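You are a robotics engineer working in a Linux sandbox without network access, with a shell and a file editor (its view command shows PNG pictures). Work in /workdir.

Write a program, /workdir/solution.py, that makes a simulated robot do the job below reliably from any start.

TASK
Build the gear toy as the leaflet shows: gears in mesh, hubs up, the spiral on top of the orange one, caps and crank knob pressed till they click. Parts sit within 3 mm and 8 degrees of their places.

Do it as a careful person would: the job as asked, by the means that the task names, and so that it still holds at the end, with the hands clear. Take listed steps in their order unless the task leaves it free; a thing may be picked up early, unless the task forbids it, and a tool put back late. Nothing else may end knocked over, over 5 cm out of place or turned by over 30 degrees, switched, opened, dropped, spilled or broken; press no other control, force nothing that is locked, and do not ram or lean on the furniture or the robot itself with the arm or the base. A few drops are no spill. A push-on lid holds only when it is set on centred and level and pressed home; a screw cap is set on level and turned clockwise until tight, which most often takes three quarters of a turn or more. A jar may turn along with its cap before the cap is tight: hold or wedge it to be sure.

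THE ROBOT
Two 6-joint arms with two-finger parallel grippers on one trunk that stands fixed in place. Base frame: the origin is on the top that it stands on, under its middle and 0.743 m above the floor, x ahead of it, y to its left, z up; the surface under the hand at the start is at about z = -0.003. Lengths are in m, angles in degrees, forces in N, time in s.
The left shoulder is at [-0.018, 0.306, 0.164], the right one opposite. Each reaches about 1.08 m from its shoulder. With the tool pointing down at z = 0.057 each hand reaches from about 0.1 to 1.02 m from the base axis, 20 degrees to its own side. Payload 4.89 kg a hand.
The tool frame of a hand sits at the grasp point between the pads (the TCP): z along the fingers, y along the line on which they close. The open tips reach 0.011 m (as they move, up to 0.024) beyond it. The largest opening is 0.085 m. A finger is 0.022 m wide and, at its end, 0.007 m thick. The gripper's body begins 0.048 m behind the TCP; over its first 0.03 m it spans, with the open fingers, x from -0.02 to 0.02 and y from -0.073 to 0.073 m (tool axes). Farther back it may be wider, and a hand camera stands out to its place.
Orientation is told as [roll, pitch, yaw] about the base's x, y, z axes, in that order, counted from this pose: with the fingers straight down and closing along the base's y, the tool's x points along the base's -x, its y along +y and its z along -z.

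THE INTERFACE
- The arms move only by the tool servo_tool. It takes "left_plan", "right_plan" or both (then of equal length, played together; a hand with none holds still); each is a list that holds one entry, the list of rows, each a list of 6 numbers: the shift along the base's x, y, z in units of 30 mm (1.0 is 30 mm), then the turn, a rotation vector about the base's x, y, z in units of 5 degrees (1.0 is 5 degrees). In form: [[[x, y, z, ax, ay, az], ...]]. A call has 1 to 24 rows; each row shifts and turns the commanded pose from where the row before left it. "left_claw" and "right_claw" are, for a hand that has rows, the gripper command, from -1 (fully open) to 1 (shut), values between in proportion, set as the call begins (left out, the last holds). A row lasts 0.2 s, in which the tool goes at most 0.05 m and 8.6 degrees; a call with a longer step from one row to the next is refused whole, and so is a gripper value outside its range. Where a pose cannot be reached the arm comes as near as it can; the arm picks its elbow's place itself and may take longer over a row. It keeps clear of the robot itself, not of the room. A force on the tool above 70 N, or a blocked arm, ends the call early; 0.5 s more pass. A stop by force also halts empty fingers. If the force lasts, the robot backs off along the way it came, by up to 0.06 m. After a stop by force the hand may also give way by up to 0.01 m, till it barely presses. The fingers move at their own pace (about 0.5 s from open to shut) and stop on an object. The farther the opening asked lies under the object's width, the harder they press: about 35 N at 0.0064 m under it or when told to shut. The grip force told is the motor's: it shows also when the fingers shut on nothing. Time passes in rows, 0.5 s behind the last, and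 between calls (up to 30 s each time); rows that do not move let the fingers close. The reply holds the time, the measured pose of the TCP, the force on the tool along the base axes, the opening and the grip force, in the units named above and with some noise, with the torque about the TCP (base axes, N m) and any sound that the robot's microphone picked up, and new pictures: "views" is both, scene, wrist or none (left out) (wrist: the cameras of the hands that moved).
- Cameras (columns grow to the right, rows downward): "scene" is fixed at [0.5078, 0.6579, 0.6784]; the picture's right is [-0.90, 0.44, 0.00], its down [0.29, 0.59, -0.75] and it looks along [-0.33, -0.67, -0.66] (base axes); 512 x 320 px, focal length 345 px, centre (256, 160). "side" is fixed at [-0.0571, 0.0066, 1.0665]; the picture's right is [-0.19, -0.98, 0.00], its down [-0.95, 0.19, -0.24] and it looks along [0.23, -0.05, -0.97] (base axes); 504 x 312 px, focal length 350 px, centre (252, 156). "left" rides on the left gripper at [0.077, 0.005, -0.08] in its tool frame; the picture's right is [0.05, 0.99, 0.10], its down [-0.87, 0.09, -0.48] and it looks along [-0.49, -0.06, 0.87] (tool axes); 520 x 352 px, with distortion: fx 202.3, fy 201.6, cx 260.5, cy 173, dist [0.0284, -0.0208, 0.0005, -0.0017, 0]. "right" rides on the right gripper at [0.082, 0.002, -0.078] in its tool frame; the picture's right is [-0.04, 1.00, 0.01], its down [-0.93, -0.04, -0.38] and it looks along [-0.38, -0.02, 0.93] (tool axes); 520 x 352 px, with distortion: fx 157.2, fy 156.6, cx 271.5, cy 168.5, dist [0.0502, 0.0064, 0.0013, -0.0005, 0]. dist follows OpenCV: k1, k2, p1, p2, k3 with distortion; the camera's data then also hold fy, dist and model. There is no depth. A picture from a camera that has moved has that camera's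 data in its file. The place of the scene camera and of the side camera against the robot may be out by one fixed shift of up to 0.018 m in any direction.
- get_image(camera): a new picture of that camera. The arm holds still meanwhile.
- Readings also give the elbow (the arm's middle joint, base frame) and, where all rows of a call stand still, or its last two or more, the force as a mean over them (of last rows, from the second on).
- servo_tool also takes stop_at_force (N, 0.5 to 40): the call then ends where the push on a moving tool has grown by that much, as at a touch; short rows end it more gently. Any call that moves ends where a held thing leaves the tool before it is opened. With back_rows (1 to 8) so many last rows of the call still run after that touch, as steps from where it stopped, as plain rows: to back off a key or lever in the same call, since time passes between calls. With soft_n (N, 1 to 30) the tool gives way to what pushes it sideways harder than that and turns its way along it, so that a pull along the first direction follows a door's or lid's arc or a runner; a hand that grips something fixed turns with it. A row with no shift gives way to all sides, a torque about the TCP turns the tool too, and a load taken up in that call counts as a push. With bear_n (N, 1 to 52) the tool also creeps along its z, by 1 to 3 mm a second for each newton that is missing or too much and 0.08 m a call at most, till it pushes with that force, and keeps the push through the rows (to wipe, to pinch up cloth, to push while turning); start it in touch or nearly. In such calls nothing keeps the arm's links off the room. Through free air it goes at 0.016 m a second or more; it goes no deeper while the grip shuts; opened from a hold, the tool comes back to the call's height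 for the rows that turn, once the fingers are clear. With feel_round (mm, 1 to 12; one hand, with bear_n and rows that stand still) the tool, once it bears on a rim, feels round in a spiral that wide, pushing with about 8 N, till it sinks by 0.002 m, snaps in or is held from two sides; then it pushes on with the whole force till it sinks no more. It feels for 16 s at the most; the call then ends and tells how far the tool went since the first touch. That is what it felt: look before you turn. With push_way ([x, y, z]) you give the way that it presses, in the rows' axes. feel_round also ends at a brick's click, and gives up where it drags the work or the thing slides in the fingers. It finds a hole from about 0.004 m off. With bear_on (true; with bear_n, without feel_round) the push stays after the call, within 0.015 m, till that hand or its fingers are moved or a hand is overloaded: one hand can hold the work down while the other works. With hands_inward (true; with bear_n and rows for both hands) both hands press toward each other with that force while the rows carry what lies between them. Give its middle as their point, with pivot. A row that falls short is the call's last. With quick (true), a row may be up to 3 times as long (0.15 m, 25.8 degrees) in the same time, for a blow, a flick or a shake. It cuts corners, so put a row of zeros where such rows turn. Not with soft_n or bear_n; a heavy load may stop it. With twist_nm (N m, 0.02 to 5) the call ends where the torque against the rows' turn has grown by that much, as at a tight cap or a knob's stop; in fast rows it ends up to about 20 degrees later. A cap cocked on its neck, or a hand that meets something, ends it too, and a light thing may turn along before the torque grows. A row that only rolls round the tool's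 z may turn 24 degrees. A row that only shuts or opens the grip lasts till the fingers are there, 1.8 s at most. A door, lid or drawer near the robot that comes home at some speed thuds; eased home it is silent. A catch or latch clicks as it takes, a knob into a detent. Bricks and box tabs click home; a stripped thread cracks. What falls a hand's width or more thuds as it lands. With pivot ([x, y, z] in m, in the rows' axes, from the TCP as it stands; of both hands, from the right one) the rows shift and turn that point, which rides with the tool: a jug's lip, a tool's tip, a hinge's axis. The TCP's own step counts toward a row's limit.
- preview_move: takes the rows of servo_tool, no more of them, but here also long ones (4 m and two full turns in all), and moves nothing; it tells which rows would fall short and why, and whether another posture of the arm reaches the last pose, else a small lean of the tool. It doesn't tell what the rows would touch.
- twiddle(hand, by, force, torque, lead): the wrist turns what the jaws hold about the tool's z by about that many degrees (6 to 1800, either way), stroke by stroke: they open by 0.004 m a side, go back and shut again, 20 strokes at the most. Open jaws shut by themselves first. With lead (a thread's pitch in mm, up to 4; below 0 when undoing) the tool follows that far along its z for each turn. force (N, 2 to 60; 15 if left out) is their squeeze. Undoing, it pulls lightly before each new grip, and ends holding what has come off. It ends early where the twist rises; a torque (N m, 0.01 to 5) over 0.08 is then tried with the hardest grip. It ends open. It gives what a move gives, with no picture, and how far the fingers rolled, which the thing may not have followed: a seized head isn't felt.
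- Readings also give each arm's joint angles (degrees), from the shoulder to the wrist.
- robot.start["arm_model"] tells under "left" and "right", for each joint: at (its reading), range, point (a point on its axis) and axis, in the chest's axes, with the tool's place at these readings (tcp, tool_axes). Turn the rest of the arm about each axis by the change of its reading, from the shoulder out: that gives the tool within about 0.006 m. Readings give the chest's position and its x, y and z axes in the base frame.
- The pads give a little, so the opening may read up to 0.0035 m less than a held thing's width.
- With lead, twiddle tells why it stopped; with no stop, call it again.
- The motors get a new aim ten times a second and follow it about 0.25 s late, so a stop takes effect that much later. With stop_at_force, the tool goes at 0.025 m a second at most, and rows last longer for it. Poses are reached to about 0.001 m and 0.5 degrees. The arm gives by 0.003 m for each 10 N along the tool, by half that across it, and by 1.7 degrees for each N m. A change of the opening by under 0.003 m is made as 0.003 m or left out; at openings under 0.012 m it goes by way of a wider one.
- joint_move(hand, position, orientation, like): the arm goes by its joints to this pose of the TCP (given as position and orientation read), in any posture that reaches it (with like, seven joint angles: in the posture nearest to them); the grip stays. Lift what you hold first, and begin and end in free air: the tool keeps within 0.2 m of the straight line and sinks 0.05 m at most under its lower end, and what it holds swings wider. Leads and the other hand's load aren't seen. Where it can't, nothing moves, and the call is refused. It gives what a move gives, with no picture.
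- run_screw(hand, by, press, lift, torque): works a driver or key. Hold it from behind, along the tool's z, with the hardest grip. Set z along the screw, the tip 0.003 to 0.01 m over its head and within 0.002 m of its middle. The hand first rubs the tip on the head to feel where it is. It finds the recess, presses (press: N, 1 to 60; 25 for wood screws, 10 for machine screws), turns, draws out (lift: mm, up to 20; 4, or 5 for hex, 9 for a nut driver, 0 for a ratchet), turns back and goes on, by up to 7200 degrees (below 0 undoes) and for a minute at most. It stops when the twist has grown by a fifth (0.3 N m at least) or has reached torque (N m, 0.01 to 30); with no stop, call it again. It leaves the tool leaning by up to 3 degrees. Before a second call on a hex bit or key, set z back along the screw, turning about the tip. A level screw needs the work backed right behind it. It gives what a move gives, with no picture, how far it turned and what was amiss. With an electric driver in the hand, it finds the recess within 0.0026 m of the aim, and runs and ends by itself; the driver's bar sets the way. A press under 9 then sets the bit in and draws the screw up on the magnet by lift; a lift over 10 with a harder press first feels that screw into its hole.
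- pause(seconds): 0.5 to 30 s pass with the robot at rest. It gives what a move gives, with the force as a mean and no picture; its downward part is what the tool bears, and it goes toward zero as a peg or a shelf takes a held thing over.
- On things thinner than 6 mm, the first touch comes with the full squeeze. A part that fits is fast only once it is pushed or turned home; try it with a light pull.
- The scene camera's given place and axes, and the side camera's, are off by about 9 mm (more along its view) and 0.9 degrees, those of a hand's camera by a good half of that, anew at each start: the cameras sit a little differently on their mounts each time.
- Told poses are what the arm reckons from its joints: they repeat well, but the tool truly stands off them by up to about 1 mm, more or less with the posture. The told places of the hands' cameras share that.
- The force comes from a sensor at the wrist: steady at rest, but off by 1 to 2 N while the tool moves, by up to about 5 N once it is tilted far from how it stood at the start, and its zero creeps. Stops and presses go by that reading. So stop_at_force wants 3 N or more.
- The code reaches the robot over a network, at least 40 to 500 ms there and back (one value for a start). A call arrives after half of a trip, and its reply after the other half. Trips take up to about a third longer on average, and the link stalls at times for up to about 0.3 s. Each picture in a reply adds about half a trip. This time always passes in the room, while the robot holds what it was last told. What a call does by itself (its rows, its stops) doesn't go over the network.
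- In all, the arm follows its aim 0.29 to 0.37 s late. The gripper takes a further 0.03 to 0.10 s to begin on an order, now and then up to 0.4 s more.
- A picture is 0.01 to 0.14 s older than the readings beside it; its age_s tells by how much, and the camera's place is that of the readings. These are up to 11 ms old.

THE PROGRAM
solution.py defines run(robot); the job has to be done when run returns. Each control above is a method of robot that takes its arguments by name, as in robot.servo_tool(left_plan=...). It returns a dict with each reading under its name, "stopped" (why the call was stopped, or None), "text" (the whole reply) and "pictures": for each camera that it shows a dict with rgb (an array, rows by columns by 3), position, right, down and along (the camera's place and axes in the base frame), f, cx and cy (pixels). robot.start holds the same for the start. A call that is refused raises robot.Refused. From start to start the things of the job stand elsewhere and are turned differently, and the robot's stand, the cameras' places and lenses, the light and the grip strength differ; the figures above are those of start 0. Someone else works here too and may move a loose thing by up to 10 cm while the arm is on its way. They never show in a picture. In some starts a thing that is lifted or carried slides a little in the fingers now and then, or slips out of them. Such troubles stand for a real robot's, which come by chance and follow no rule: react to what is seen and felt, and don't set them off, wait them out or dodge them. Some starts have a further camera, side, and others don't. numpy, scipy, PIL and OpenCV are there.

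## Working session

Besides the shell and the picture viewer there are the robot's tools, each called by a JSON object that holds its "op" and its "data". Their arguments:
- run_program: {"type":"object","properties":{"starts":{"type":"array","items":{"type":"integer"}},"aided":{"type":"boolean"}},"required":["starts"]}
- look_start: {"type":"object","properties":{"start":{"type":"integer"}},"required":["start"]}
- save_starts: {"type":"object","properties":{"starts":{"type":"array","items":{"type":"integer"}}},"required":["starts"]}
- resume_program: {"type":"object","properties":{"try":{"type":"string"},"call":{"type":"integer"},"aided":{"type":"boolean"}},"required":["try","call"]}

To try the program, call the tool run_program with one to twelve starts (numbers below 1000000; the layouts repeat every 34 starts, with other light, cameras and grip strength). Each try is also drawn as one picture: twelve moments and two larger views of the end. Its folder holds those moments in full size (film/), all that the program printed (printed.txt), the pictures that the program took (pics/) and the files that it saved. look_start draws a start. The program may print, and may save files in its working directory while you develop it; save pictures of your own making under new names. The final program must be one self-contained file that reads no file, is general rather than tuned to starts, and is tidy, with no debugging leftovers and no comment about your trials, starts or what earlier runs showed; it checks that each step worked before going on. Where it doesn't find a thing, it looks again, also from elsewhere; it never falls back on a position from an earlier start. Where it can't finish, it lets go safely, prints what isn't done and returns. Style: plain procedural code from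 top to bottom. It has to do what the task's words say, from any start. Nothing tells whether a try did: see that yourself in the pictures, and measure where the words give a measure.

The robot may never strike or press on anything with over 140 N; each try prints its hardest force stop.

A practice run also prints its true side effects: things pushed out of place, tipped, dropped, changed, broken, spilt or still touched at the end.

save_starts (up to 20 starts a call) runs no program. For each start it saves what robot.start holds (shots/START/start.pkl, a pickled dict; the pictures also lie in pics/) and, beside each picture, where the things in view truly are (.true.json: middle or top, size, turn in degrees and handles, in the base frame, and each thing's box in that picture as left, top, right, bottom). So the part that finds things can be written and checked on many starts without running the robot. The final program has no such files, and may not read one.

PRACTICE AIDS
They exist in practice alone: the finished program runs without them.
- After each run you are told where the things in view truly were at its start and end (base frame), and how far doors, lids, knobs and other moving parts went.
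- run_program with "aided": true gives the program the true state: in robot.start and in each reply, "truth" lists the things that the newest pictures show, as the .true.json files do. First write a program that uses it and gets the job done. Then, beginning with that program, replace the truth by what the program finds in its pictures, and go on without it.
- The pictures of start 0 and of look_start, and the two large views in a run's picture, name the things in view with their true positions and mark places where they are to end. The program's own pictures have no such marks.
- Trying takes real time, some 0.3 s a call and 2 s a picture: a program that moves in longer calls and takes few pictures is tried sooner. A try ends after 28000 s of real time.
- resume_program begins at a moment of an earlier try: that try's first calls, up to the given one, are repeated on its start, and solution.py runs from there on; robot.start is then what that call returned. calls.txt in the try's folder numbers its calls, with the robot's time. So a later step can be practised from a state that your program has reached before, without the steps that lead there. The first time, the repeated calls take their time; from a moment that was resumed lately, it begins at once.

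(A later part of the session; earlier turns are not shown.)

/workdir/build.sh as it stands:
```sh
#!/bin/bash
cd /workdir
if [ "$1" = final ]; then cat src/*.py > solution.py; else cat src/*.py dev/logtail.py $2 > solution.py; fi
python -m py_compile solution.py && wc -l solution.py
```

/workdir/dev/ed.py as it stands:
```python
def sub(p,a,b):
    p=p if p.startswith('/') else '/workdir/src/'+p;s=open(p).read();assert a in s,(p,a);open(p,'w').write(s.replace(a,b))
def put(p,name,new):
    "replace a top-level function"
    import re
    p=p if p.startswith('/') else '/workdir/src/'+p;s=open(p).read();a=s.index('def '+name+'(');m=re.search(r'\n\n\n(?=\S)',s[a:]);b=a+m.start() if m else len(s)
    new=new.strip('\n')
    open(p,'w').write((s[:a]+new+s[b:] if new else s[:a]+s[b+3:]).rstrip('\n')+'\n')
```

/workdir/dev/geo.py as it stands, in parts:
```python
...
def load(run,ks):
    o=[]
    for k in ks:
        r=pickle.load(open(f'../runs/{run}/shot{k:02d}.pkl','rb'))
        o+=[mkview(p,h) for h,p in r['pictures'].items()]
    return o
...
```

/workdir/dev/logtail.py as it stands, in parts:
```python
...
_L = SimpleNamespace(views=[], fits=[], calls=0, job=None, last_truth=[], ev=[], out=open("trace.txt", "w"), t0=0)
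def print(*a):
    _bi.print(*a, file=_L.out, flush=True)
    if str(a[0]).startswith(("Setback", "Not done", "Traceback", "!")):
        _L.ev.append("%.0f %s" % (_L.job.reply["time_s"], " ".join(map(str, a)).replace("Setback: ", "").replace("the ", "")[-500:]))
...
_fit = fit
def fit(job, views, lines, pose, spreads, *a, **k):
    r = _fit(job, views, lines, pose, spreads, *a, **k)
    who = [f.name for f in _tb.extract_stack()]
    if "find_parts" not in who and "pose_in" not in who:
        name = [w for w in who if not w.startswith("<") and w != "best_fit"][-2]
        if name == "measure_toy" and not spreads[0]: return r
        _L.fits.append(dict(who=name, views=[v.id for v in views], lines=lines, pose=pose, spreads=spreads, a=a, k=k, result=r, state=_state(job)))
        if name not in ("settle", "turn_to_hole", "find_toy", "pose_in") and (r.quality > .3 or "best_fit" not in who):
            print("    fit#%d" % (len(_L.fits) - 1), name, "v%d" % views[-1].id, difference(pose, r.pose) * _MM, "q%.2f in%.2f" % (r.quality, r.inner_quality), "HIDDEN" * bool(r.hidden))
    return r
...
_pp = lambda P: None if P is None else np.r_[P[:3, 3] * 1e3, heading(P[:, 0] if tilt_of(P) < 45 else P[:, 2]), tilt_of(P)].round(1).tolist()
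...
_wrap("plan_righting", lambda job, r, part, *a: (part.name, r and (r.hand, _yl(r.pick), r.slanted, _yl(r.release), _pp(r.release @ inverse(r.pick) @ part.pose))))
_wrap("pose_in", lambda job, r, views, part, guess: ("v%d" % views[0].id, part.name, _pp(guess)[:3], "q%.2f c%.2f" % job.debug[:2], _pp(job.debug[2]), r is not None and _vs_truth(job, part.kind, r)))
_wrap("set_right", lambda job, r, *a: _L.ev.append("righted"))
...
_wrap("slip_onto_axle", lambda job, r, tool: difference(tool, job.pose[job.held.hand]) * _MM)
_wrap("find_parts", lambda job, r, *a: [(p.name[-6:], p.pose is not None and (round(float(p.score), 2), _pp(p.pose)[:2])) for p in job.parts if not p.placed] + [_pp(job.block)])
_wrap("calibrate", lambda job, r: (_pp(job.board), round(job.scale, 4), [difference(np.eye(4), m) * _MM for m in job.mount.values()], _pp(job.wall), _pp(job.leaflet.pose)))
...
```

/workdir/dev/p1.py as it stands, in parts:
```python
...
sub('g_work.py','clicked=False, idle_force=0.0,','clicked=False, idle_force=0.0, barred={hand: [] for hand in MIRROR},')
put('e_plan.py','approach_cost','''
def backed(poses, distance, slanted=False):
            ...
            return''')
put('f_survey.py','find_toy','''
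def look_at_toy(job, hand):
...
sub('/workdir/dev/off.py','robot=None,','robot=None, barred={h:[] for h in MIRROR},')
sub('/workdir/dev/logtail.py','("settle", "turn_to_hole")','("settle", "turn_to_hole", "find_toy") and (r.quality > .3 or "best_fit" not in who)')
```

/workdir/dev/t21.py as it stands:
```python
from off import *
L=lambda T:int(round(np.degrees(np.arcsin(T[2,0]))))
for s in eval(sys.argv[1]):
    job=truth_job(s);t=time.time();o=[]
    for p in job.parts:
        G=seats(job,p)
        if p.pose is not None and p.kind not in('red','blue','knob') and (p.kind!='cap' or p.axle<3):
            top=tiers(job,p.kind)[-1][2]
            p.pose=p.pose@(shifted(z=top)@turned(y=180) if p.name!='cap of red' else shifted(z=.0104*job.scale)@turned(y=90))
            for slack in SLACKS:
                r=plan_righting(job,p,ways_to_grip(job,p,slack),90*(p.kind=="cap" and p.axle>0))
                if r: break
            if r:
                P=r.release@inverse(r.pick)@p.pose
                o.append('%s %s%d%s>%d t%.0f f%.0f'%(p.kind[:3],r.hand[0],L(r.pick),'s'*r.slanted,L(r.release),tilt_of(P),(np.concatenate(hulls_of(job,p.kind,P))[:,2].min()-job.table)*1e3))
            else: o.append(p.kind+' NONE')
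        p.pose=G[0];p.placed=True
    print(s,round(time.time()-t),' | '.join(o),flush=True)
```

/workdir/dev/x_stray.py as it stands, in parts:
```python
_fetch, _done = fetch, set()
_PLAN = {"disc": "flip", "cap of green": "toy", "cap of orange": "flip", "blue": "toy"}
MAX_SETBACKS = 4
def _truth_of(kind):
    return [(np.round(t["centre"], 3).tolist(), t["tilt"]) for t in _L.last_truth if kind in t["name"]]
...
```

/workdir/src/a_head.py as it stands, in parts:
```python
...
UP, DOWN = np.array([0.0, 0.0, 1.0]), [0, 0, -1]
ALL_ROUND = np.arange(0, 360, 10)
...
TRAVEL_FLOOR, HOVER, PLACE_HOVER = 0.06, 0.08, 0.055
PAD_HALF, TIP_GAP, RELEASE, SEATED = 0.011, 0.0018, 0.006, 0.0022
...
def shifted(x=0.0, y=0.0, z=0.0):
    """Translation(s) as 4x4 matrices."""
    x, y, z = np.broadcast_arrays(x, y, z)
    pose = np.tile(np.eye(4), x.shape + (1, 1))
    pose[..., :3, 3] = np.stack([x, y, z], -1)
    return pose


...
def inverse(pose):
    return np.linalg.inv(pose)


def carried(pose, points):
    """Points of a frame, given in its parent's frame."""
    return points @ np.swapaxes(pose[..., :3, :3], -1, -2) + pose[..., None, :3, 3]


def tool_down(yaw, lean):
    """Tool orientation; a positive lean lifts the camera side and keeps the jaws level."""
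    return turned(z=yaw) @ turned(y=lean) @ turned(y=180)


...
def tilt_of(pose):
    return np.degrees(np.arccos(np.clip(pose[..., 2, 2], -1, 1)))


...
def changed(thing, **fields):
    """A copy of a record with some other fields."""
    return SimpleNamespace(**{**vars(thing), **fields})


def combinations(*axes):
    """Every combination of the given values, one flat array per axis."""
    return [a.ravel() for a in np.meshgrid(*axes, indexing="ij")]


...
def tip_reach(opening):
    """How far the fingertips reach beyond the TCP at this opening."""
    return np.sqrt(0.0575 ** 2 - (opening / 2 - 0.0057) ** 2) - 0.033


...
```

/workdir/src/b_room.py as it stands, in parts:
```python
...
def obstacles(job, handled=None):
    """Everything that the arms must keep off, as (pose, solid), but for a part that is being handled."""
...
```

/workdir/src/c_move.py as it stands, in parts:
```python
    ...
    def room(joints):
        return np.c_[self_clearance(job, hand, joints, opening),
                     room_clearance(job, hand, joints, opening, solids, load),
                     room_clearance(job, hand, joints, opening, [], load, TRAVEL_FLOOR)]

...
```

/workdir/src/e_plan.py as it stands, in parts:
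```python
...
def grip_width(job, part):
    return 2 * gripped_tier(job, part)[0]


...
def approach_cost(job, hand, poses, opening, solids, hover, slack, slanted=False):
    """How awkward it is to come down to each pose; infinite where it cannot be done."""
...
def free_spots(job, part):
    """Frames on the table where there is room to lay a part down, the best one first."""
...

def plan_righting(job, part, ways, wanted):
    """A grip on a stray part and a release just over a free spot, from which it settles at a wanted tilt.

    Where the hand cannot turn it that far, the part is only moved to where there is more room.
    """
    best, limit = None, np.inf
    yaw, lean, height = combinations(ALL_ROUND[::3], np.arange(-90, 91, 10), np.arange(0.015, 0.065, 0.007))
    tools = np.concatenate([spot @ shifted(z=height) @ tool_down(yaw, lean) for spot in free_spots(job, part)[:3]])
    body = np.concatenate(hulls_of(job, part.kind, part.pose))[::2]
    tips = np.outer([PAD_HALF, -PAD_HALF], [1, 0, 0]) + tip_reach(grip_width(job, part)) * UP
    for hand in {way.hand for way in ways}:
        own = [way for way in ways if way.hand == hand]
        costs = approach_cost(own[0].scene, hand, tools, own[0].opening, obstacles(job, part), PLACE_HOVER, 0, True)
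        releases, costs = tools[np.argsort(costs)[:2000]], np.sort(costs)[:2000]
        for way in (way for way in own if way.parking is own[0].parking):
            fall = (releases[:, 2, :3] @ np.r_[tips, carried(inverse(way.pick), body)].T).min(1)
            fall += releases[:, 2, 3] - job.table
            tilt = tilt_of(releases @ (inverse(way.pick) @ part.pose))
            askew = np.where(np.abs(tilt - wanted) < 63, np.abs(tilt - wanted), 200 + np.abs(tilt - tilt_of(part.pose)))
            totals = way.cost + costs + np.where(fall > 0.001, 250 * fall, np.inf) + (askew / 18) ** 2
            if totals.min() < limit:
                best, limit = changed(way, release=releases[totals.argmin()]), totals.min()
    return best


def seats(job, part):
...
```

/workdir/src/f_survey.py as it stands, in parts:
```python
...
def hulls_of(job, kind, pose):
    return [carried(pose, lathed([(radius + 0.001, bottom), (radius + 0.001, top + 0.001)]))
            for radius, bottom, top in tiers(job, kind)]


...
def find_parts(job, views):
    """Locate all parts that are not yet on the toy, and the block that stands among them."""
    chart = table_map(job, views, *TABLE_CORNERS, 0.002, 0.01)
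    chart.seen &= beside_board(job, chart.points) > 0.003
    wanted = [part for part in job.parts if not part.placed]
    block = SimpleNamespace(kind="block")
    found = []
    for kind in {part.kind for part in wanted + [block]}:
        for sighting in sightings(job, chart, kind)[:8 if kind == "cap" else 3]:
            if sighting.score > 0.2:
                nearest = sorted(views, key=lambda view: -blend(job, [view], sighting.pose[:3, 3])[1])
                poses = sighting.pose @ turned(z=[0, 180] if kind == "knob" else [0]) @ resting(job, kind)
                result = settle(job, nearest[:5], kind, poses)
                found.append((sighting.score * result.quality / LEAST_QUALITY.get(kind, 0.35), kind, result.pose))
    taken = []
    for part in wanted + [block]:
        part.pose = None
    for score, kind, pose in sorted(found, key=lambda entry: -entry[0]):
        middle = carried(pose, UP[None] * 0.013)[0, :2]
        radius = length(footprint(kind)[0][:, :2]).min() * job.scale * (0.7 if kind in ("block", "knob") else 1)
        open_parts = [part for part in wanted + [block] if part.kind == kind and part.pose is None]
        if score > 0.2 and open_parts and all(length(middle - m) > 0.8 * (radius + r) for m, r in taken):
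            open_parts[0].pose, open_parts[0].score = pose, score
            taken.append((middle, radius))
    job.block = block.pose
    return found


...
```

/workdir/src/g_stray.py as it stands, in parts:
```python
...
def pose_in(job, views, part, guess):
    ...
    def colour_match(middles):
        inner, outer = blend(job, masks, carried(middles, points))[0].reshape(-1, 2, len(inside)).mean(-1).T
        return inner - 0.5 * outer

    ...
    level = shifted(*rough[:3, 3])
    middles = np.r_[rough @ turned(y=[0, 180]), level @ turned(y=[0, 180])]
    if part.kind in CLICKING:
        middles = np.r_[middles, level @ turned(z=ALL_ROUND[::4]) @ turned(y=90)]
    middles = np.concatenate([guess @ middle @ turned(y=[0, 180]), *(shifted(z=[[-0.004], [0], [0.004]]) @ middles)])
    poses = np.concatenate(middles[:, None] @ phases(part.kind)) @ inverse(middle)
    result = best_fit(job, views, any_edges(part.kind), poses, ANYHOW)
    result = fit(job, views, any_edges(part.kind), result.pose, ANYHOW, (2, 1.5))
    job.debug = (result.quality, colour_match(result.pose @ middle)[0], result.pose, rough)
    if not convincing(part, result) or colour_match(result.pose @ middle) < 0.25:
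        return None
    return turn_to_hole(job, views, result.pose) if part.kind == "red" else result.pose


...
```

```bash
cd /workdir/dev; python - <<'E'
from ed import *
put('e_plan.py','plan_righting','''
def plan_righting(job, part, ways, wanted):
    """A grip on a stray part and a release just over a free spot, from which it settles at a wanted tilt.

    Where the hand cannot turn it that far, the part is only moved to where there is more room.
    """
    best, limit, reachable = None, np.inf, {}
    yaw, lean, height = combinations(ALL_ROUND[::3], np.arange(-90, 91, 10), np.arange(0.015, 0.065, 0.007))
    tools = np.concatenate([spot @ shifted(z=height) @ tool_down(yaw, lean) for spot in free_spots(job, part)[:3]])
    body = np.concatenate(hulls_of(job, part.kind, part.pose))[::2]
    tips = np.outer([PAD_HALF, -PAD_HALF], [1, 0, 0]) + tip_reach(grip_width(job, part)) * UP
    for way in ways:
        if id(way.scene) not in reachable:
            costs = approach_cost(way.scene, way.hand, tools, way.opening, obstacles(job, part), PLACE_HOVER, 0, True)
            reachable[id(way.scene)] = tools[np.isfinite(costs)], costs[np.isfinite(costs)]
        releases, costs = reachable[id(way.scene)]
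        fall = (releases[:, 2, :3] @ np.r_[tips, carried(inverse(way.pick), body)].T).min(1)
        fall += releases[:, 2, 3] - job.table
        tilt = tilt_of(releases @ (inverse(way.pick) @ part.pose))
        askew = np.where(np.abs(tilt - wanted) < 63, np.abs(tilt - wanted), 200 + np.abs(tilt - tilt_of(part.pose)))
        totals = way.cost + costs + np.where(fall > 0.001, 250 * fall, np.inf) + (askew / 18) ** 2
        if totals.min(initial=np.inf) < limit:
            best, limit = changed(way, release=releases[totals.argmin()]), totals.min()
    return best
''')
E
timeout 550 python t21.py "(0,6,12)"
```

```text
0 89 yel r70>-50 t60 f14 | ora l70>-50 t60 f17 | gre l70>-50 t60 f11 | dis r-40>80 t60 f30 | cap l-25>50 t15 f11 | cap r30>-40 t110 f2 | cap l50>-30 t100 f2
6 119 yel l70>-50 t60 f14 | ora r70>-50 t60 f17 | gre r70>-50 t60 f11 | dis l-40>80 t60 f30 | cap l-30>40 t20 f7 | cap l50>-30 t100 f2 | cap l60>-20 t100 f1
12 104 yel r70>-50 t60 f14 | ora l70>-50 t60 f17 | gre l70>-50 t60 f12 | dis r70>-50 t60 f17 | cap l40>-30 t20 f3 | cap l60>-20 t100 f1 | cap r60>-20 t100 f1
```

```bash
cd /workdir/dev; python - <<'E'
from ed import *
sub('e_plan.py','''        if id(way.scene) not in reachable:
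''','''        arms = way.hand, *way.parking
        if arms not in reachable:
''')
sub('e_plan.py','reachable[id(way.scene)]','reachable[arms]')
sub('g_stray.py','''    job.debug = (result.quality, colour_match(result.pose @ middle)[0], result.pose, rough)
''','')
sub('f_survey.py','open_parts[0].pose, open_parts[0].score = pose, score','open_parts[0].pose = pose')
sub('f_survey.py','''    job.block = block.pose
    return found
''','''    job.block = block.pose
''')
sub('/workdir/dev/logtail.py','''(round(float(p.score), 2), _pp(p.pose)[:2])''','''_pp(p.pose)[:2]''')
sub('/workdir/dev/logtail.py','''"q%.2f c%.2f" % job.debug[:2], _pp(job.debug[2])''','''"q%.2f" % _L.last_fit.quality, _pp(_L.last_fit.pose)''')
sub('/workdir/dev/logtail.py','''    r = _fit(job, views, lines, pose, spreads, *a, **k)
''','''    r = _L.last_fit = _fit(job, views, lines, pose, spreads, *a, **k)
''')
sub('/workdir/dev/x_stray.py','MAX_SETBACKS = 4\n','')
sub('/workdir/dev/x_stray.py','''{"disc": "flip", "cap of green": "toy", "cap of orange": "flip", "blue": "toy"}''','''{"disc": "flip", "cap of orange": "flip", "yellow": "toy"}''')
E
cd ..; ./build.sh dev; grep -n "find_parts" dev/*.py | head
```

```text
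1985 solution.py
dev/logtail.py:51:    if "find_parts" not in who and "pose_in" not in who:
dev/logtail.py:86:_wrap("find_parts", lambda job, r, *a: [(p.name[-6:], p.pose is not None and _pp(p.pose)[:2]) for p in job.parts if not p.placed] + [_pp(job.block)])
dev/t17.py:1:# replay find_parts on the first survey and find_near on every pick view
dev/t17.py:12:    found=find_parts(job,vs)
dev/t9.py:8:    find_board(job,V);t4=time.time();found=find_parts(job,V);o=[]
```

{"op": "run_program", "data": {"starts": [103,104,105,106,107,108,109,110,111,112,113,114], "aided": true}}

```text
start 103: the program ran to its end; ended at 860 s after 438 calls; force stops 0; side effects: none; picture: runs/029_start103/film.png
truly, at the start (base frame, m): gear board middle [0.236, 0.017, 0.028], turned -76.0 degrees; red gear middle [0.081, 0.216, 0.01], turned -142.0 degrees; yellow gear middle [0.262, -0.303, 0.01], turned 112.0 degrees; blue gear middle [0.196, 0.399, 0.01], turned 20.0 degrees; orange gear middle [0.243, 0.249, 0.01], turned 16.0 degrees; green gear middle [0.451, -0.217, 0.01], turned -144.0 degrees; spiral disc middle [0.325, -0.38, 0.004], turned 82.0 degrees; axle cap middle [0.426, 0.257, 0.007], turned 91.0 degrees; axle cap middle [0.354, 0.199, 0.007], turned 72.0 degrees; axle cap middle [0.387, -0.018, 0.007], turned -82.0 degrees; axle cap middle [0.434, -0.031, 0.007], turned 172.0 degrees; axle cap middle [0.26, -0.183, 0.007], turned 165.0 degrees; crank knob middle [0.334, 0.138, 0.008], turned -177.0 degrees; gear toy leaflet middle [0.594, 0.001, 0.134], turned -83.0 degrees
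truly, at the end (base frame, m): gear board middle [0.237, 0.015, 0.028], turned -76.0 degrees; red gear middle [0.211, 0.096, 0.029], turned -77.0 degrees; yellow gear middle [0.261, 0.043, 0.029], turned 141.0 degrees; blue gear middle [0.224, -0.008, 0.029], turned -104.0 degrees; orange gear middle [0.271, -0.043, 0.029], turned -58.0 degrees; green gear middle [0.246, -0.084, 0.029], turned -119.0 degrees; spiral disc middle [0.272, -0.042, 0.044], turned 106.0 degrees; axle cap middle [0.246, -0.084, 0.048], turned 63.0 degrees; axle cap middle [0.271, -0.042, 0.057], turned 40.0 degrees; axle cap middle [0.224, -0.008, 0.048], turned -64.0 degrees; axle cap middle [0.211, 0.096, 0.048], turned 154.0 degrees; axle cap middle [0.261, 0.043, 0.048], turned -162.0 degrees; crank knob middle [0.218, 0.065, 0.042], turned -128.0 degrees
145 red is not where it was; 385 ! off blue [-1. -0. -1.] 0 6; 392 ! off blue [ 1.  2. -1.] 0 7; 396 ! off blue [ 1.  2. -1.] 0 7; press knob END 860s cpu 101 views 116

start 104: the program ran to its end; ended at 809 s after 385 calls; force stops 0; side effects: none; picture: runs/029_start104/film.png
truly, at the start (base frame, m): gear board middle [0.335, 0.027, 0.023], turned -91.0 degrees; red gear middle [0.183, 0.329, 0.004], turned 79.0 degrees; yellow gear middle [0.254, -0.198, 0.004], turned -65.0 degrees; blue gear middle [0.405, -0.22, 0.004], turned -158.0 degrees; orange gear middle [0.322, 0.405, 0.004], turned 147.0 degrees; green gear middle [0.348, 0.251, 0.004], turned 106.0 degrees; spiral disc middle [0.135, -0.257, -0.002], turned 137.0 degrees; axle cap middle [0.146, 0.152, 0.001], turned -129.0 degrees; axle cap middle [0.455, 0.26, 0.001], turned -81.0 degrees; axle cap middle [0.224, -0.02, 0.001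], turned 27.0 degrees; axle cap middle [0.447, 0.162, 0.001], turned -74.0 degrees; axle cap middle [0.107, -0.072, 0.001], turned -91.0 degrees; crank knob middle [0.331, -0.41, 0.002], turned -16.0 degrees; gear toy leaflet middle [0.606, 0.116, 0.119], turned -89.0 degrees
truly, at the end (base frame, m): gear board middle [0.335, 0.027, 0.023], turned -91.0 degrees; red gear middle [0.33, 0.113, 0.023], turned -89.0 degrees; yellow gear middle [0.366, 0.048, 0.023], turned 17.0 degrees; blue gear middle [0.317, 0.008, 0.023], turned -116.0 degrees; orange gear middle [0.354, -0.039, 0.023], turned 56.0 degrees; green gear middle [0.319, -0.073, 0.023], turned -10.0 degrees; spiral disc middle [0.354, -0.039, 0.038], turned 87.0 degrees; axle cap middle [0.33, 0.113, 0.042], turned -121.0 degrees; axle cap middle [0.317, 0.008, 0.042], turned -121.0 degrees; axle cap middle [0.318, -0.073, 0.042], turned 61.0 degrees; axle cap middle [0.367, 0.048, 0.042], turned -97.0 degrees; axle cap middle [0.354, -0.039, 0.051], turned -127.0 degrees; crank knob middle [0.331, 0.081, 0.036], turned -94.0 degrees
detour; press knob END 809s cpu 91 views 96

start 105: the program ran to its end; ended at 794 s after 437 calls; force stops 0; side effects: none; picture: runs/029_start105/film.png
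truly, at the start (base frame, m): gear board middle [0.272, 0.064, 0.02], turned -92.0 degrees; red gear middle [0.102, 0.27, 0.001], turned 104.0 degrees; yellow gear middle [0.047, -0.113, 0.001], turned 143.0 degrees; blue gear middle [0.464, 0.334, 0.001], turned 11.0 degrees; orange gear middle [0.287, 0.444, 0.001], turned 116.0 degrees; green gear middle [0.364, -0.236, 0.001], turned 22.0 degrees; spiral disc middle [0.096, -0.002, -0.005], turned -123.0 degrees; axle cap middle [0.295, -0.124, -0.002], turned -44.0 degrees; axle cap middle [0.313, 0.377, -0.002], turned 114.0 degrees; axle cap middle [0.329, 0.306, -0.002], turned 37.0 degrees; axle cap middle [0.424, 0.106, -0.002], turned 122.0 degrees; axle cap middle [0.191, -0.23, -0.002], turned -129.0 degrees; crank knob middle [0.224, -0.314, -0.001], turned -12.0 degrees; gear toy leaflet middle [0.598, 0.103, 0.114], turned -92.0 degrees
truly, at the end (base frame, m): gear board middle [0.273, 0.064, 0.02], turned -92.0 degrees; red gear middle [0.27, 0.152, 0.02], turned -91.0 degrees; yellow gear middle [0.305, 0.085, 0.02], turned 53.0 degrees; blue gear middle [0.254, 0.045, 0.02], turned -27.0 degrees; orange gear middle [0.291, -0.002, 0.02], turned 57.0 degrees; green gear middle [0.255, -0.036, 0.02], turned 50.0 degrees; spiral disc middle [0.291, -0.002, 0.035], turned 87.0 degrees; axle cap middle [0.254, 0.045, 0.039], turned -75.0 degrees; axle cap middle [0.291, -0.002, 0.048], turned 50.0 degrees; axle cap middle [0.255, -0.036, 0.039], turned -19.0 degrees; axle cap middle [0.305, 0.085, 0.039], turned 113.0 degrees; axle cap middle [0.269, 0.151, 0.039], turned -68.0 degrees; crank knob middle [0.269, 0.119, 0.033], turned -123.0 degrees
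130 red is not where it was END 794s cpu 99 views 116

start 106: the program ran to its end; ended at 1072 s after 548 calls; force stops 0; side effects: none; picture: runs/029_start106/film.png
truly, at the start (base frame, m): gear board middle [0.328, 0.034, 0.018], turned -93.0 degrees; red gear middle [0.287, 0.413, 0.0], turned 54.0 degrees; yellow gear middle [0.233, -0.243, 0.0], turned -2.0 degrees; blue gear middle [0.476, -0.252, 0.0], turned -137.0 degrees; orange gear middle [0.261, 0.252, 0.0], turned -22.0 degrees; green gear middle [0.43, 0.389, 0.0], turned 69.0 degrees; spiral disc middle [0.181, -0.331, -0.005], turned -88.0 degrees; axle cap middle [0.449, 0.155, -0.002], turned -111.0 degrees; axle cap middle [0.302, 0.314, -0.002], turned 50.0 degrees; axle cap middle [0.434, 0.25, -0.002], turned 59.0 degrees; axle cap middle [0.21, -0.092, -0.002], turned 31.0 degrees; axle cap middle [0.202, 0.13, -0.002], turned -90.0 degrees; crank knob middle [0.34, -0.271, -0.001], turned 109.0 degrees; gear toy leaflet middle [0.609, 0.048, 0.134], turned -89.0 degrees
truly, at the end (base frame, m): gear board middle [0.333, 0.034, 0.018], turned -93.0 degrees; red gear middle [0.331, 0.116, 0.019], turned -93.0 degrees; yellow gear middle [0.363, 0.053, 0.019], turned -21.0 degrees; blue gear middle [0.315, 0.016, 0.019], turned -95.0 degrees; orange gear middle [0.349, -0.029, 0.019], turned -126.0 degrees; green gear middle [0.314, -0.06, 0.019], turned -70.0 degrees; spiral disc middle [0.349, -0.028, 0.033], turned -92.0 degrees; axle cap middle [0.331, 0.116, 0.037], turned -125.0 degrees; axle cap middle [0.315, 0.016, 0.037], turned 4.0 degrees; axle cap middle [0.363, 0.053, 0.037], turned 34.0 degrees; axle cap middle [0.314, -0.06, 0.037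], turned 29.0 degrees; axle cap middle [0.349, -0.029, 0.045], turned -88.0 degrees; crank knob middle [0.329, 0.085, 0.031], turned -134.0 degrees
162 ! slip 3.5s after grip in ['install', 'fetch', 'pick'] [288. 411.  92.]; 162 red slipped out of fingers; 334 ! slip 3.4s after grip in ['install', 'fetch', 'pick'] [288. 407.  91.]; 334 red slipped out of fingers; 989 ! off cap [-2. -1.  1.] 0 0; 1024 ! off knob [ 0. -2. -1.] 90 90 END 1072s cpu 132 views 138

start 107: the program ran to its end; ended at 789 s after 388 calls; force stops 0; side effects: none; picture: runs/029_start107/film.png
truly, at the start (base frame, m): gear board middle [0.313, 0.038, 0.028], turned 91.0 degrees; red gear middle [0.186, 0.272, 0.009], turned -105.0 degrees; yellow gear middle [0.209, -0.188, 0.009], turned 45.0 degrees; blue gear middle [0.475, -0.225, 0.009], turned 104.0 degrees; orange gear middle [0.271, 0.413, 0.009], turned 126.0 degrees; green gear middle [0.471, 0.325, 0.009], turned -52.0 degrees; spiral disc middle [0.298, -0.19, 0.003], turned 173.0 degrees; axle cap middle [0.441, 0.179, 0.006], turned 8.0 degrees; axle cap middle [0.341, 0.241, 0.006], turned -53.0 degrees; axle cap middle [0.285, -0.259, 0.006], turned 21.0 degrees; axle cap middle [0.138, -0.097, 0.006], turned -37.0 degrees; axle cap middle [0.486, -0.022, 0.006], turned 85.0 degrees; crank knob middle [0.19, -0.284, 0.007], turned -106.0 degrees; gear toy leaflet middle [0.616, 0.037, 0.123], turned -88.0 degrees
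truly, at the end (base frame, m): gear board middle [0.313, 0.038, 0.028], turned 91.0 degrees; red gear middle [0.321, -0.047, 0.029], turned 91.0 degrees; yellow gear middle [0.283, 0.016, 0.029], turned 127.0 degrees; blue gear middle [0.331, 0.057, 0.029], turned 134.0 degrees; orange gear middle [0.293, 0.102, 0.029], turned 56.0 degrees; green gear middle [0.327, 0.137, 0.029], turned -36.0 degrees; spiral disc middle [0.292, 0.102, 0.043], turned -89.0 degrees; axle cap middle [0.331, 0.057, 0.047], turned -7.0 degrees; axle cap middle [0.326, 0.137, 0.047], turned -86.0 degrees; axle cap middle [0.321, -0.047, 0.047], turned 47.0 degrees; axle cap middle [0.292, 0.102, 0.056], turned -33.0 degrees; axle cap middle [0.283, 0.015, 0.047], turned 106.0 degrees; crank knob middle [0.32, -0.015, 0.041], turned 144.0 degrees
detour; press knob END 789s cpu 86 views 96

start 108: the program ran to its end; ended at 987 s after 528 calls; force stops 0; side effects: none; picture: runs/029_start108/film.png
truly, at the start (base frame, m): gear board middle [0.306, -0.126, 0.023], turned -97.0 degrees; red gear middle [0.411, -0.409, 0.004], turned 180.0 degrees; yellow gear middle [0.352, 0.255, 0.004], turned 28.0 degrees; blue gear middle [0.288, 0.145, 0.004], turned 159.0 degrees; orange gear middle [0.164, -0.366, 0.004], turned -165.0 degrees; green gear middle [0.397, 0.082, 0.004], turned 85.0 degrees; spiral disc middle [0.427, -0.191, -0.002], turned 160.0 degrees; axle cap middle [0.452, 0.246, 0.001], turned -47.0 degrees; axle cap middle [0.465, -0.018, 0.001], turned 158.0 degrees; axle cap middle [0.447, 0.173, 0.001], turned 75.0 degrees; axle cap middle [0.288, -0.442, 0.001], turned 152.0 degrees; axle cap middle [0.113, -0.121, 0.001], turned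 172.0 degrees; crank knob middle [0.42, -0.113, 0.002], turned -52.0 degrees; gear toy leaflet middle [0.59, -0.133, 0.135], turned -93.0 degrees
truly, at the end (base frame, m): gear board middle [0.304, -0.128, 0.023], turned -98.0 degrees; red gear middle [0.31, -0.041, 0.024], turned -97.0 degrees; yellow gear middle [0.338, -0.11, 0.024], turned -23.0 degrees; blue gear middle [0.284, -0.144, 0.024], turned 124.0 degrees; orange gear middle [0.316, -0.195, 0.024], turned 56.0 degrees; green gear middle [0.276, -0.225, 0.024], turned 73.0 degrees; spiral disc middle [0.316, -0.195, 0.038], turned -101.0 degrees; axle cap middle [0.338, -0.11, 0.042], turned -84.0 degrees; axle cap middle [0.284, -0.144, 0.042], turned -178.0 degrees; axle cap middle [0.31, -0.041, 0.042], turned 60.0 degrees; axle cap middle [0.315, -0.195, 0.051], turned -172.0 degrees; axle cap middle [0.276, -0.225, 0.042], turned 137.0 degrees; crank knob middle [0.306, -0.073, 0.036], turned -168.0 degrees
139 red is not where it was; 418 ! slid orange [-2.  0. -3.] 0; 418 ! off orange [-1.  3. -2.] 0 0; 421 orange has shifted in fingers END 987s cpu 137 views 141

start 109: the program ran to its end; ended at 721 s after 366 calls; force stops 0; side effects: none; picture: runs/029_start109/film.png
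truly, at the start (base frame, m): gear board middle [0.319, 0.011, 0.02], turned -88.0 degrees; red gear middle [0.429, 0.351, 0.002], turned -177.0 degrees; yellow gear middle [0.434, -0.014, 0.002], turned -11.0 degrees; blue gear middle [0.088, 0.227, 0.002], turned -88.0 degrees; orange gear middle [0.44, -0.152, 0.002], turned 2.0 degrees; green gear middle [0.245, -0.264, 0.002], turned -155.0 degrees; spiral disc middle [0.352, -0.349, -0.003], turned -86.0 degrees; axle cap middle [0.284, 0.317, 0.0], turned -11.0 degrees; axle cap middle [0.157, 0.037, 0.0], turned -67.0 degrees; axle cap middle [0.192, 0.199, 0.0], turned 78.0 degrees; axle cap middle [0.114, -0.121, 0.0], turned -22.0 degrees; axle cap middle [0.184, 0.368, 0.0], turned 177.0 degrees; crank knob middle [0.434, 0.13, 0.0], turned 71.0 degrees; gear toy leaflet middle [0.6, 0.047, 0.133], turned -86.0 degrees
truly, at the end (base frame, m): gear board middle [0.32, 0.01, 0.02], turned -88.0 degrees; red gear middle [0.312, 0.091, 0.021], turned -88.0 degrees; yellow gear middle [0.349, 0.033, 0.021], turned -51.0 degrees; blue gear middle [0.304, -0.009, 0.021], turned -68.0 degrees; orange gear middle [0.342, -0.05, 0.021], turned 63.0 degrees; green gear middle [0.31, -0.084, 0.021], turned 141.0 degrees; spiral disc middle [0.342, -0.05, 0.035], turned -90.0 degrees; axle cap middle [0.311, 0.091, 0.038], turned -49.0 degrees; axle cap middle [0.31, -0.084, 0.038], turned -105.0 degrees; axle cap middle [0.349, 0.032, 0.038], turned 75.0 degrees; axle cap middle [0.304, -0.009, 0.038], turned -28.0 degrees; axle cap middle [0.342, -0.05, 0.047], turned 173.0 degrees; crank knob middle [0.313, 0.061, 0.033], turned -148.0 degrees
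482 ! off cap [ 2. -1. -1.] 0 1; 487 ! off cap [ 2. -2. -3.] 0 2; 492 ! off cap [ 2. -2. -2.] 0 2 END 721s cpu 73 views 94

start 110: the program ran to its end; ended at 1132 s after 550 calls; force stops 0; side effects: none; picture: runs/029_start110/film.png
truly, at the start (base frame, m): gear board middle [0.246, 0.03, 0.025], turned -87.0 degrees; red gear middle [0.117, 0.25, 0.006], turned 144.0 degrees; yellow gear middle [0.156, -0.295, 0.006], turned 75.0 degrees; blue gear middle [0.303, -0.24, 0.006], turned 147.0 degrees; orange gear middle [0.238, 0.388, 0.006], turned -84.0 degrees; green gear middle [0.358, 0.261, 0.006], turned 90.0 degrees; spiral disc middle [0.228, -0.397, 0.0], turned 129.0 degrees; axle cap middle [0.459, 0.312, 0.003], turned 26.0 degrees; axle cap middle [0.403, -0.261, 0.003], turned -10.0 degrees; axle cap middle [0.226, 0.246, 0.003], turned -132.0 degrees; axle cap middle [0.331, 0.191, 0.003], turned -152.0 degrees; axle cap middle [0.015, -0.078, 0.003], turned -130.0 degrees; crank knob middle [0.089, 0.036, 0.004], turned -126.0 degrees; gear toy leaflet middle [0.514, 0.02, 0.128], turned -91.0 degrees
truly, at the end (base frame, m): gear board middle [0.247, 0.031, 0.025], turned -87.0 degrees; red gear middle [0.236, 0.118, 0.026], turned -87.0 degrees; yellow gear middle [0.278, 0.055, 0.026], turned 129.0 degrees; blue gear middle [0.23, 0.011, 0.026], turned -180.0 degrees; orange gear middle [0.271, -0.034, 0.026], turned 106.0 degrees; green gear middle [0.237, -0.071, 0.026], turned -5.0 degrees; spiral disc middle [0.271, -0.033, 0.041], turned 94.0 degrees; axle cap middle [0.277, 0.055, 0.045], turned 21.0 degrees; axle cap middle [0.236, 0.118, 0.045], turned 38.0 degrees; axle cap middle [0.23,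 0.01, 0.045], turned -163.0 degrees; axle cap middle [0.271, -0.034, 0.054], turned 124.0 degrees; axle cap middle [0.237, -0.071, 0.045], turned -126.0 degrees; crank knob middle [0.238, 0.086, 0.039], turned -120.0 degrees
386 disc is not where it was; 547 arm cannot get to a pose; detour; press knob END 1132s cpu 149 views 138

start 111: the program ran to its end; ended at 687 s after 368 calls; force stops 0; side effects: none; picture: runs/029_start111/film.png
truly, at the start (base frame, m): gear board middle [0.264, -0.039, 0.022], turned -83.0 degrees; red gear middle [0.354, -0.383, 0.004], turned 51.0 degrees; yellow gear middle [0.403, 0.351, 0.004], turned 114.0 degrees; blue gear middle [0.064, 0.206, 0.004], turned -2.0 degrees; orange gear middle [0.323, 0.153, 0.004], turned -178.0 degrees; green gear middle [0.391, 0.076, 0.004], turned 172.0 degrees; spiral disc middle [0.355, -0.254, -0.001], turned 61.0 degrees; axle cap middle [0.163, 0.326, 0.001], turned -39.0 degrees; axle cap middle [0.164, -0.08, 0.001], turned 125.0 degrees; axle cap middle [0.175, -0.194, 0.001], turned 1.0 degrees; axle cap middle [0.102, -0.074, 0.001], turned -103.0 degrees; axle cap middle [0.131, -0.045, 0.001], turned 118.0 degrees; crank knob middle [0.106, 0.036, 0.002], turned 63.0 degrees; gear toy leaflet middle [0.549, -0.015, 0.119], turned -85.0 degrees
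truly, at the end (base frame, m): gear board middle [0.265, -0.036, 0.022], turned -83.0 degrees; red gear middle [0.249, 0.047, 0.023], turned -82.0 degrees; yellow gear middle [0.292, -0.011, 0.023], turned 60.0 degrees; blue gear middle [0.25, -0.056, 0.023], turned 27.0 degrees; orange gear middle [0.292, -0.096, 0.023], turned -160.0 degrees; green gear middle [0.262, -0.133, 0.023], turned 178.0 degrees; spiral disc middle [0.292, -0.095, 0.037], turned 95.0 degrees; axle cap middle [0.292, -0.095, 0.05], turned -34.0 degrees; axle cap middle [0.292, -0.011, 0.041], turned 171.0 degrees; axle cap middle [0.249, 0.046, 0.041], turned 28.0 degrees; axle cap middle [0.25, -0.056, 0.041], turned -129.0 degrees; axle cap middle [0.262, -0.133, 0.041], turned 121.0 degrees; crank knob middle [0.253, 0.016, 0.036], turned -146.0 degrees
 END 687s cpu 73 views 94

start 112: the program ran to its end; ended at 842 s after 476 calls; force stops 0; side effects: none; picture: runs/029_start112/film.png
truly, at the start (base frame, m): gear board middle [0.285, 0.008, 0.024], turned -87.0 degrees; red gear middle [0.129, 0.256, 0.006], turned -147.0 degrees; yellow gear middle [0.318, 0.291, 0.006], turned -79.0 degrees; blue gear middle [0.333, -0.331, 0.006], turned -11.0 degrees; orange gear middle [0.326, -0.251, 0.006], turned -66.0 degrees; green gear middle [0.092, 0.081, 0.006], turned 5.0 degrees; spiral disc middle [0.485, 0.36, 0.0], turned 27.0 degrees; axle cap middle [0.393, 0.161, 0.003], turned 136.0 degrees; axle cap middle [0.382, 0.24, 0.003], turned -103.0 degrees; axle cap middle [0.241, -0.182, 0.003], turned -43.0 degrees; axle cap middle [0.263, -0.242, 0.003], turned 37.0 degrees; axle cap middle [0.16, 0.393, 0.003], turned 57.0 degrees; crank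 knob middle [0.163, -0.048, 0.004], turned -124.0 degrees; gear toy leaflet middle [0.597, -0.006, 0.12], turned -80.0 degrees
truly, at the end (base frame, m): gear board middle [0.287, 0.008, 0.024], turned -86.0 degrees; red gear middle [0.276, 0.091, 0.025], turned -85.0 degrees; yellow gear middle [0.316, 0.031, 0.025], turned -123.0 degrees; blue gear middle [0.271, -0.012, 0.025], turned 46.0 degrees; orange gear middle [0.311, -0.054, 0.025], turned -119.0 degrees; green gear middle [0.279, -0.09, 0.025], turned -64.0 degrees; spiral disc middle [0.311, -0.054, 0.04], turned -85.0 degrees; axle cap middle [0.311, -0.054, 0.052], turned 89.0 degrees; axle cap middle [0.276, 0.092, 0.044], turned -131.0 degrees; axle cap middle [0.316, 0.032, 0.044], turned -61.0 degrees; axle cap middle [0.271, -0.012, 0.044], turned 62.0 degrees; axle cap middle [0.279, -0.091, 0.044], turned 21.0 degrees; crank knob middle [0.278, 0.059, 0.038], turned -126.0 degrees
262 ! off orange [ 1. -1. -1.] 0 0; 265 ! off orange [ 2. -1. -1.] 0 0; 461 cap of blue is not where it was; 632 ! off cap [-1.  1.  0.] 8 0 END 842s cpu 108 views 124

start 113: the program ran to its end; ended at 850 s after 440 calls; force stops 0; side effects: none; picture: runs/029_start113/film.png
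truly, at the start (base frame, m): gear board middle [0.23, -0.076, 0.022], turned 111.0 degrees; red gear middle [0.164, 0.218, 0.003], turned 37.0 degrees; yellow gear middle [0.388, -0.432, 0.003], turned 81.0 degrees; blue gear middle [0.284, -0.337, 0.003], turned -55.0 degrees; orange gear middle [0.423, 0.374, 0.003], turned 173.0 degrees; green gear middle [0.359, 0.211, 0.003], turned 120.0 degrees; spiral disc middle [0.008, -0.246, -0.003], turned 110.0 degrees; axle cap middle [0.409, 0.059, 0.0], turned 163.0 degrees; axle cap middle [0.377, -0.262, 0.0], turned -80.0 degrees; axle cap middle [0.442, -0.288, 0.0], turned 163.0 degrees; axle cap middle [0.393, -0.013, 0.0], turned -113.0 degrees; axle cap middle [0.424, -0.12, 0.0], turned 3.0 degrees; crank knob middle [0.183, -0.291, 0.001], turned 5.0 degrees; gear toy leaflet middle [0.576, -0.034, 0.128], turned -91.0 degrees
truly, at the end (base frame, m): gear board middle [0.229, -0.076, 0.022], turned 111.0 degrees; red gear middle [0.267, -0.155, 0.023], turned 113.0 degrees; yellow gear middle [0.208, -0.108, 0.023], turned 76.0 degrees; blue gear middle [0.239, -0.051, 0.023], turned -49.0 degrees; orange gear middle [0.187, -0.021, 0.023], turned 123.0 degrees; green gear middle [0.207, 0.024, 0.023], turned -16.0 degrees; spiral disc middle [0.187, -0.022, 0.038], turned 114.0 degrees; axle cap middle [0.187, -0.022, 0.051], turned 132.0 degrees; axle cap middle [0.208, -0.108, 0.042], turned -120.0 degrees; axle cap middle [0.239, -0.051, 0.042], turned 176.0 degrees; axle cap middle [0.207, 0.024, 0.042], turned -134.0 degrees; axle cap middle [0.267, -0.155, 0.042], turned 12.0 degrees; crank knob middle [0.254, -0.123, 0.037], turned 153.0 degrees
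330 green is not where it was; press knob END 850s cpu 96 views 116

start 114: the program ran to its end; ended at 849 s after 449 calls; force stops 0; side effects: none; picture: runs/029_start114/film.png
truly, at the start (base frame, m): gear board middle [0.32, 0.022, 0.023], turned -92.0 degrees; red gear middle [0.394, -0.251, 0.005], turned 46.0 degrees; yellow gear middle [0.085, -0.187, 0.005], turned -122.0 degrees; blue gear middle [0.34, 0.271, 0.005], turned -101.0 degrees; orange gear middle [0.387, 0.348, 0.005], turned 118.0 degrees; green gear middle [0.48, 0.244, 0.005], turned 161.0 degrees; spiral disc middle [0.162, -0.355, -0.001], turned 128.0 degrees; axle cap middle [0.188, 0.007, 0.002], turned 9.0 degrees; axle cap middle [0.228, 0.209, 0.002], turned -104.0 degrees; axle cap middle [0.489, 0.002, 0.002], turned 69.0 degrees; axle cap middle [0.314, -0.189, 0.002], turned 115.0 degrees; axle cap middle [0.36, -0.323, 0.002], turned 0.0 degrees; crank knob middle [0.293, -0.344, 0.003], turned -1.0 degrees; gear toy leaflet middle [0.614, -0.073, 0.119], turned -98.0 degrees
truly, at the end (base frame, m): gear board middle [0.32, 0.024, 0.023], turned -92.0 degrees; red gear middle [0.316, 0.107, 0.024], turned -92.0 degrees; yellow gear middle [0.351, 0.044, 0.024], turned -92.0 degrees; blue gear middle [0.302, 0.005, 0.024], turned -139.0 degrees; orange gear middle [0.338, -0.04, 0.024], turned 55.0 degrees; green gear middle [0.303, -0.073, 0.024], turned 51.0 degrees; spiral disc middle [0.338, -0.04, 0.038], turned 86.0 degrees; axle cap middle [0.303, -0.073, 0.042], turned -10.0 degrees; axle cap middle [0.302, 0.005, 0.042], turned -124.0 degrees; axle cap middle [0.317, 0.107, 0.042], turned 36.0 degrees; axle cap middle [0.351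, 0.044, 0.042], turned 138.0 degrees; axle cap middle [0.338, -0.04, 0.05], turned 47.0 degrees; crank knob middle [0.316, 0.075, 0.036], turned -123.0 degrees
363 disc is not where it was; press knob END 848s cpu 105 views 116
```

View /workdir/runs/029_start111/film.png

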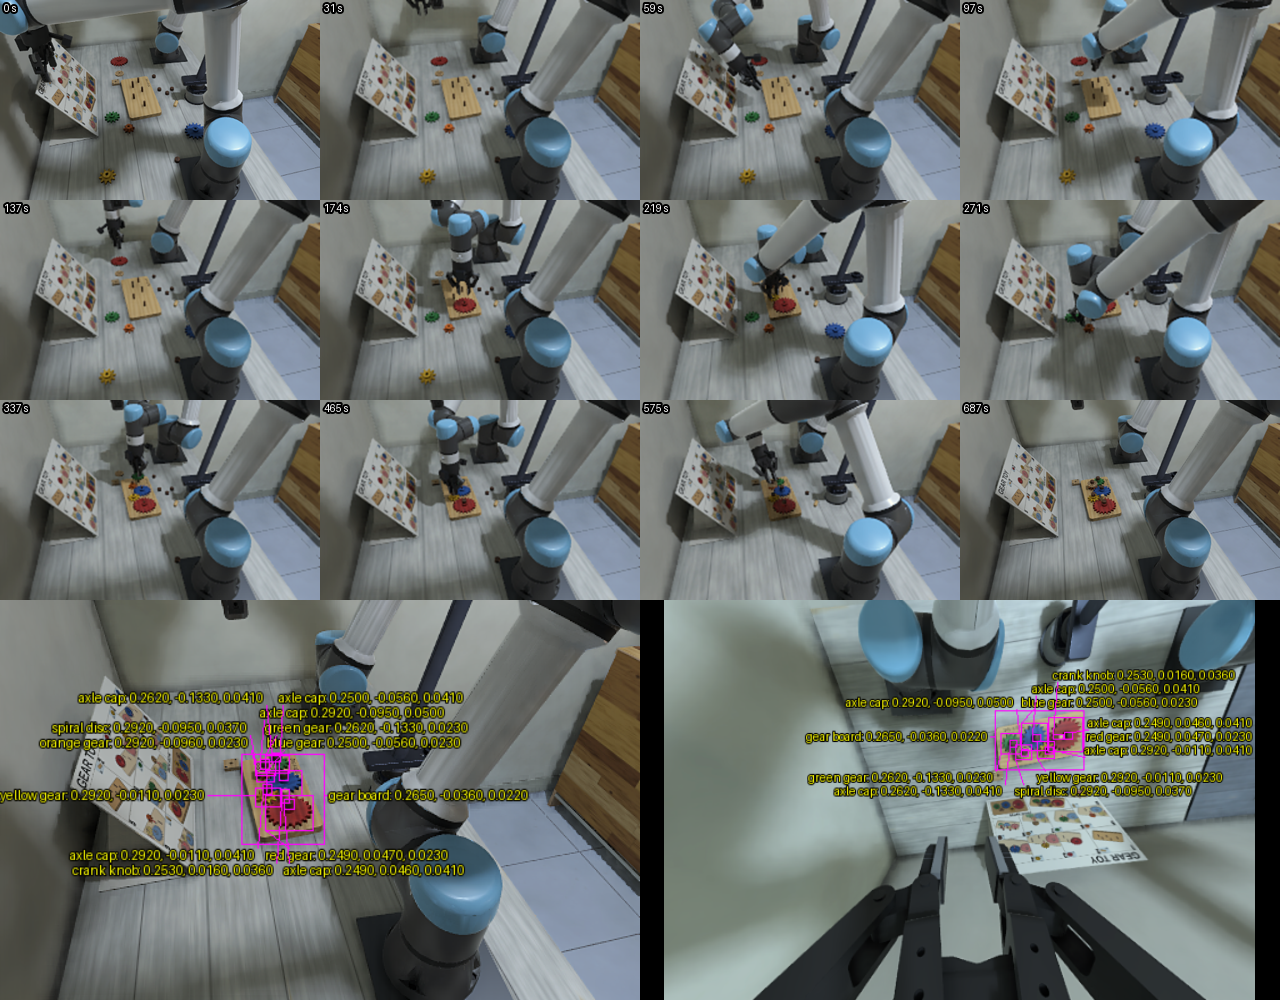

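```bash
cd /workdir; ls runs/029_start111 runs/029_start111/film; python - <<'E'
import json,glob
f=sorted(glob.glob('/workdir/shots/9/pics/*.true.json'))[0]
d=json.load(open(f))
print(json.dumps(d)[:3500])
E
```

```text
runs/029_start111:
calls.txt
film
film.png
log.pkl
pics
printed.txt
solution.py
trace.txt

runs/029_start111/film:
00_0s.png
01_31s.png
02_59s.png
03_97s.png
04_137s.png
05_174s.png
06_219s.png
07_271s.png
08_337s.png
09_465s.png
10_575s.png
11_687s.png
{"time_s": 0.0, "things": [{"name": "gear board", "centre": [0.264, -0.039, 0.022], "size": [0.284, 0.14, 0.056], "yaw": -83.0, "tilt": 0, "foot_top_z": [-0.006, 0.05], "box": [113, -8, 310, 40]}, {"name": "red gear", "centre": [0.354, -0.383, 0.004], "size": [0.102, 0.102, 0.02], "yaw": 51.0, "tilt": 0, "foot_top_z": [-0.006, 0.014], "box": [-14, 5, 53, 82]}, {"name": "yellow gear", "centre": [0.403, 0.351, 0.004], "size": [0.055, 0.053, 0.02], "yaw": 114.0, "tilt": 0, "foot_top_z": [-0.006, 0.014], "box": [443, 38, 494, 84]}, {"name": "blue gear", "centre": [0.064, 0.206, 0.004], "size": [0.083, 0.083, 0.02], "yaw": -2.0, "tilt": 0, "foot_top_z": [-0.006, 0.014]}, {"name": "orange gear", "centre": [0.323, 0.153, 0.004], "size": [0.045, 0.045, 0.02], "yaw": -178.0, "tilt": 0, "foot_top_z": [-0.006, 0.014], "box": [324, -7, 360, 27]}, {"name": "green gear", "centre": [0.391, 0.076, 0.004], "size": [0.064, 0.064, 0.02], "yaw": 172.0, "tilt": 0, "foot_top_z": [-0.006, 0.014], "box": [268, 38, 307, 89]}, {"name": "spiral disc", "centre": [0.355, -0.254, -0.001], "size": [0.047, 0.047, 0.009], "yaw": 61.0, "tilt": 0, "foot_top_z": [-0.006, 0.003], "box": [71, 24, 107, 62]}, {"name": "axle cap", "centre": [0.163, 0.326, 0.001], "size": [0.02, 0.02, 0.014], "yaw": -39.0, "tilt": 0, "foot_top_z": [-0.006, 0.009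]}, {"name": "axle cap", "centre": [0.164, -0.08, 0.001], "size": [0.02, 0.02, 0.014], "yaw": 125.0, "tilt": 0, "foot_top_z": [-0.006, 0.009]}, {"name": "axle cap", "centre": [0.175, -0.194, 0.001], "size": [0.02, 0.02, 0.014], "yaw": 1.0, "tilt": 0, "foot_top_z": [-0.006, 0.009]}, {"name": "axle cap", "centre": [0.102, -0.074, 0.001], "size": [0.02, 0.02, 0.014], "yaw": -103.0, "tilt": 0, "foot_top_z": [-0.006, 0.009]}, {"name": "axle cap", "centre": [0.131, -0.045, 0.001], "size": [0.02, 0.02, 0.014], "yaw": 118.0, "tilt": 0, "foot_top_z": [-0.006, 0.009]}, {"name": "crank knob", "centre": [0.106, 0.036, 0.002], "size": [0.016, 0.016, 0.039], "yaw": 63.0, "tilt": 90, "foot_top_z": [-0.006, 0.01]}, {"name": "gear toy leaflet", "centre": [0.549, -0.015, 0.119], "size": [0.395, 0.181, 0.249], "yaw": -85.0, "tilt": 0, "foot_top_z": [-0.006, 0.244], "box": [-14, 94, 485, 300]}]}
```

```bash
cd /workdir; cp -r src dev/src_029; ./build.sh dev dev/x_stray.py
```

```text
2013 solution.py
```

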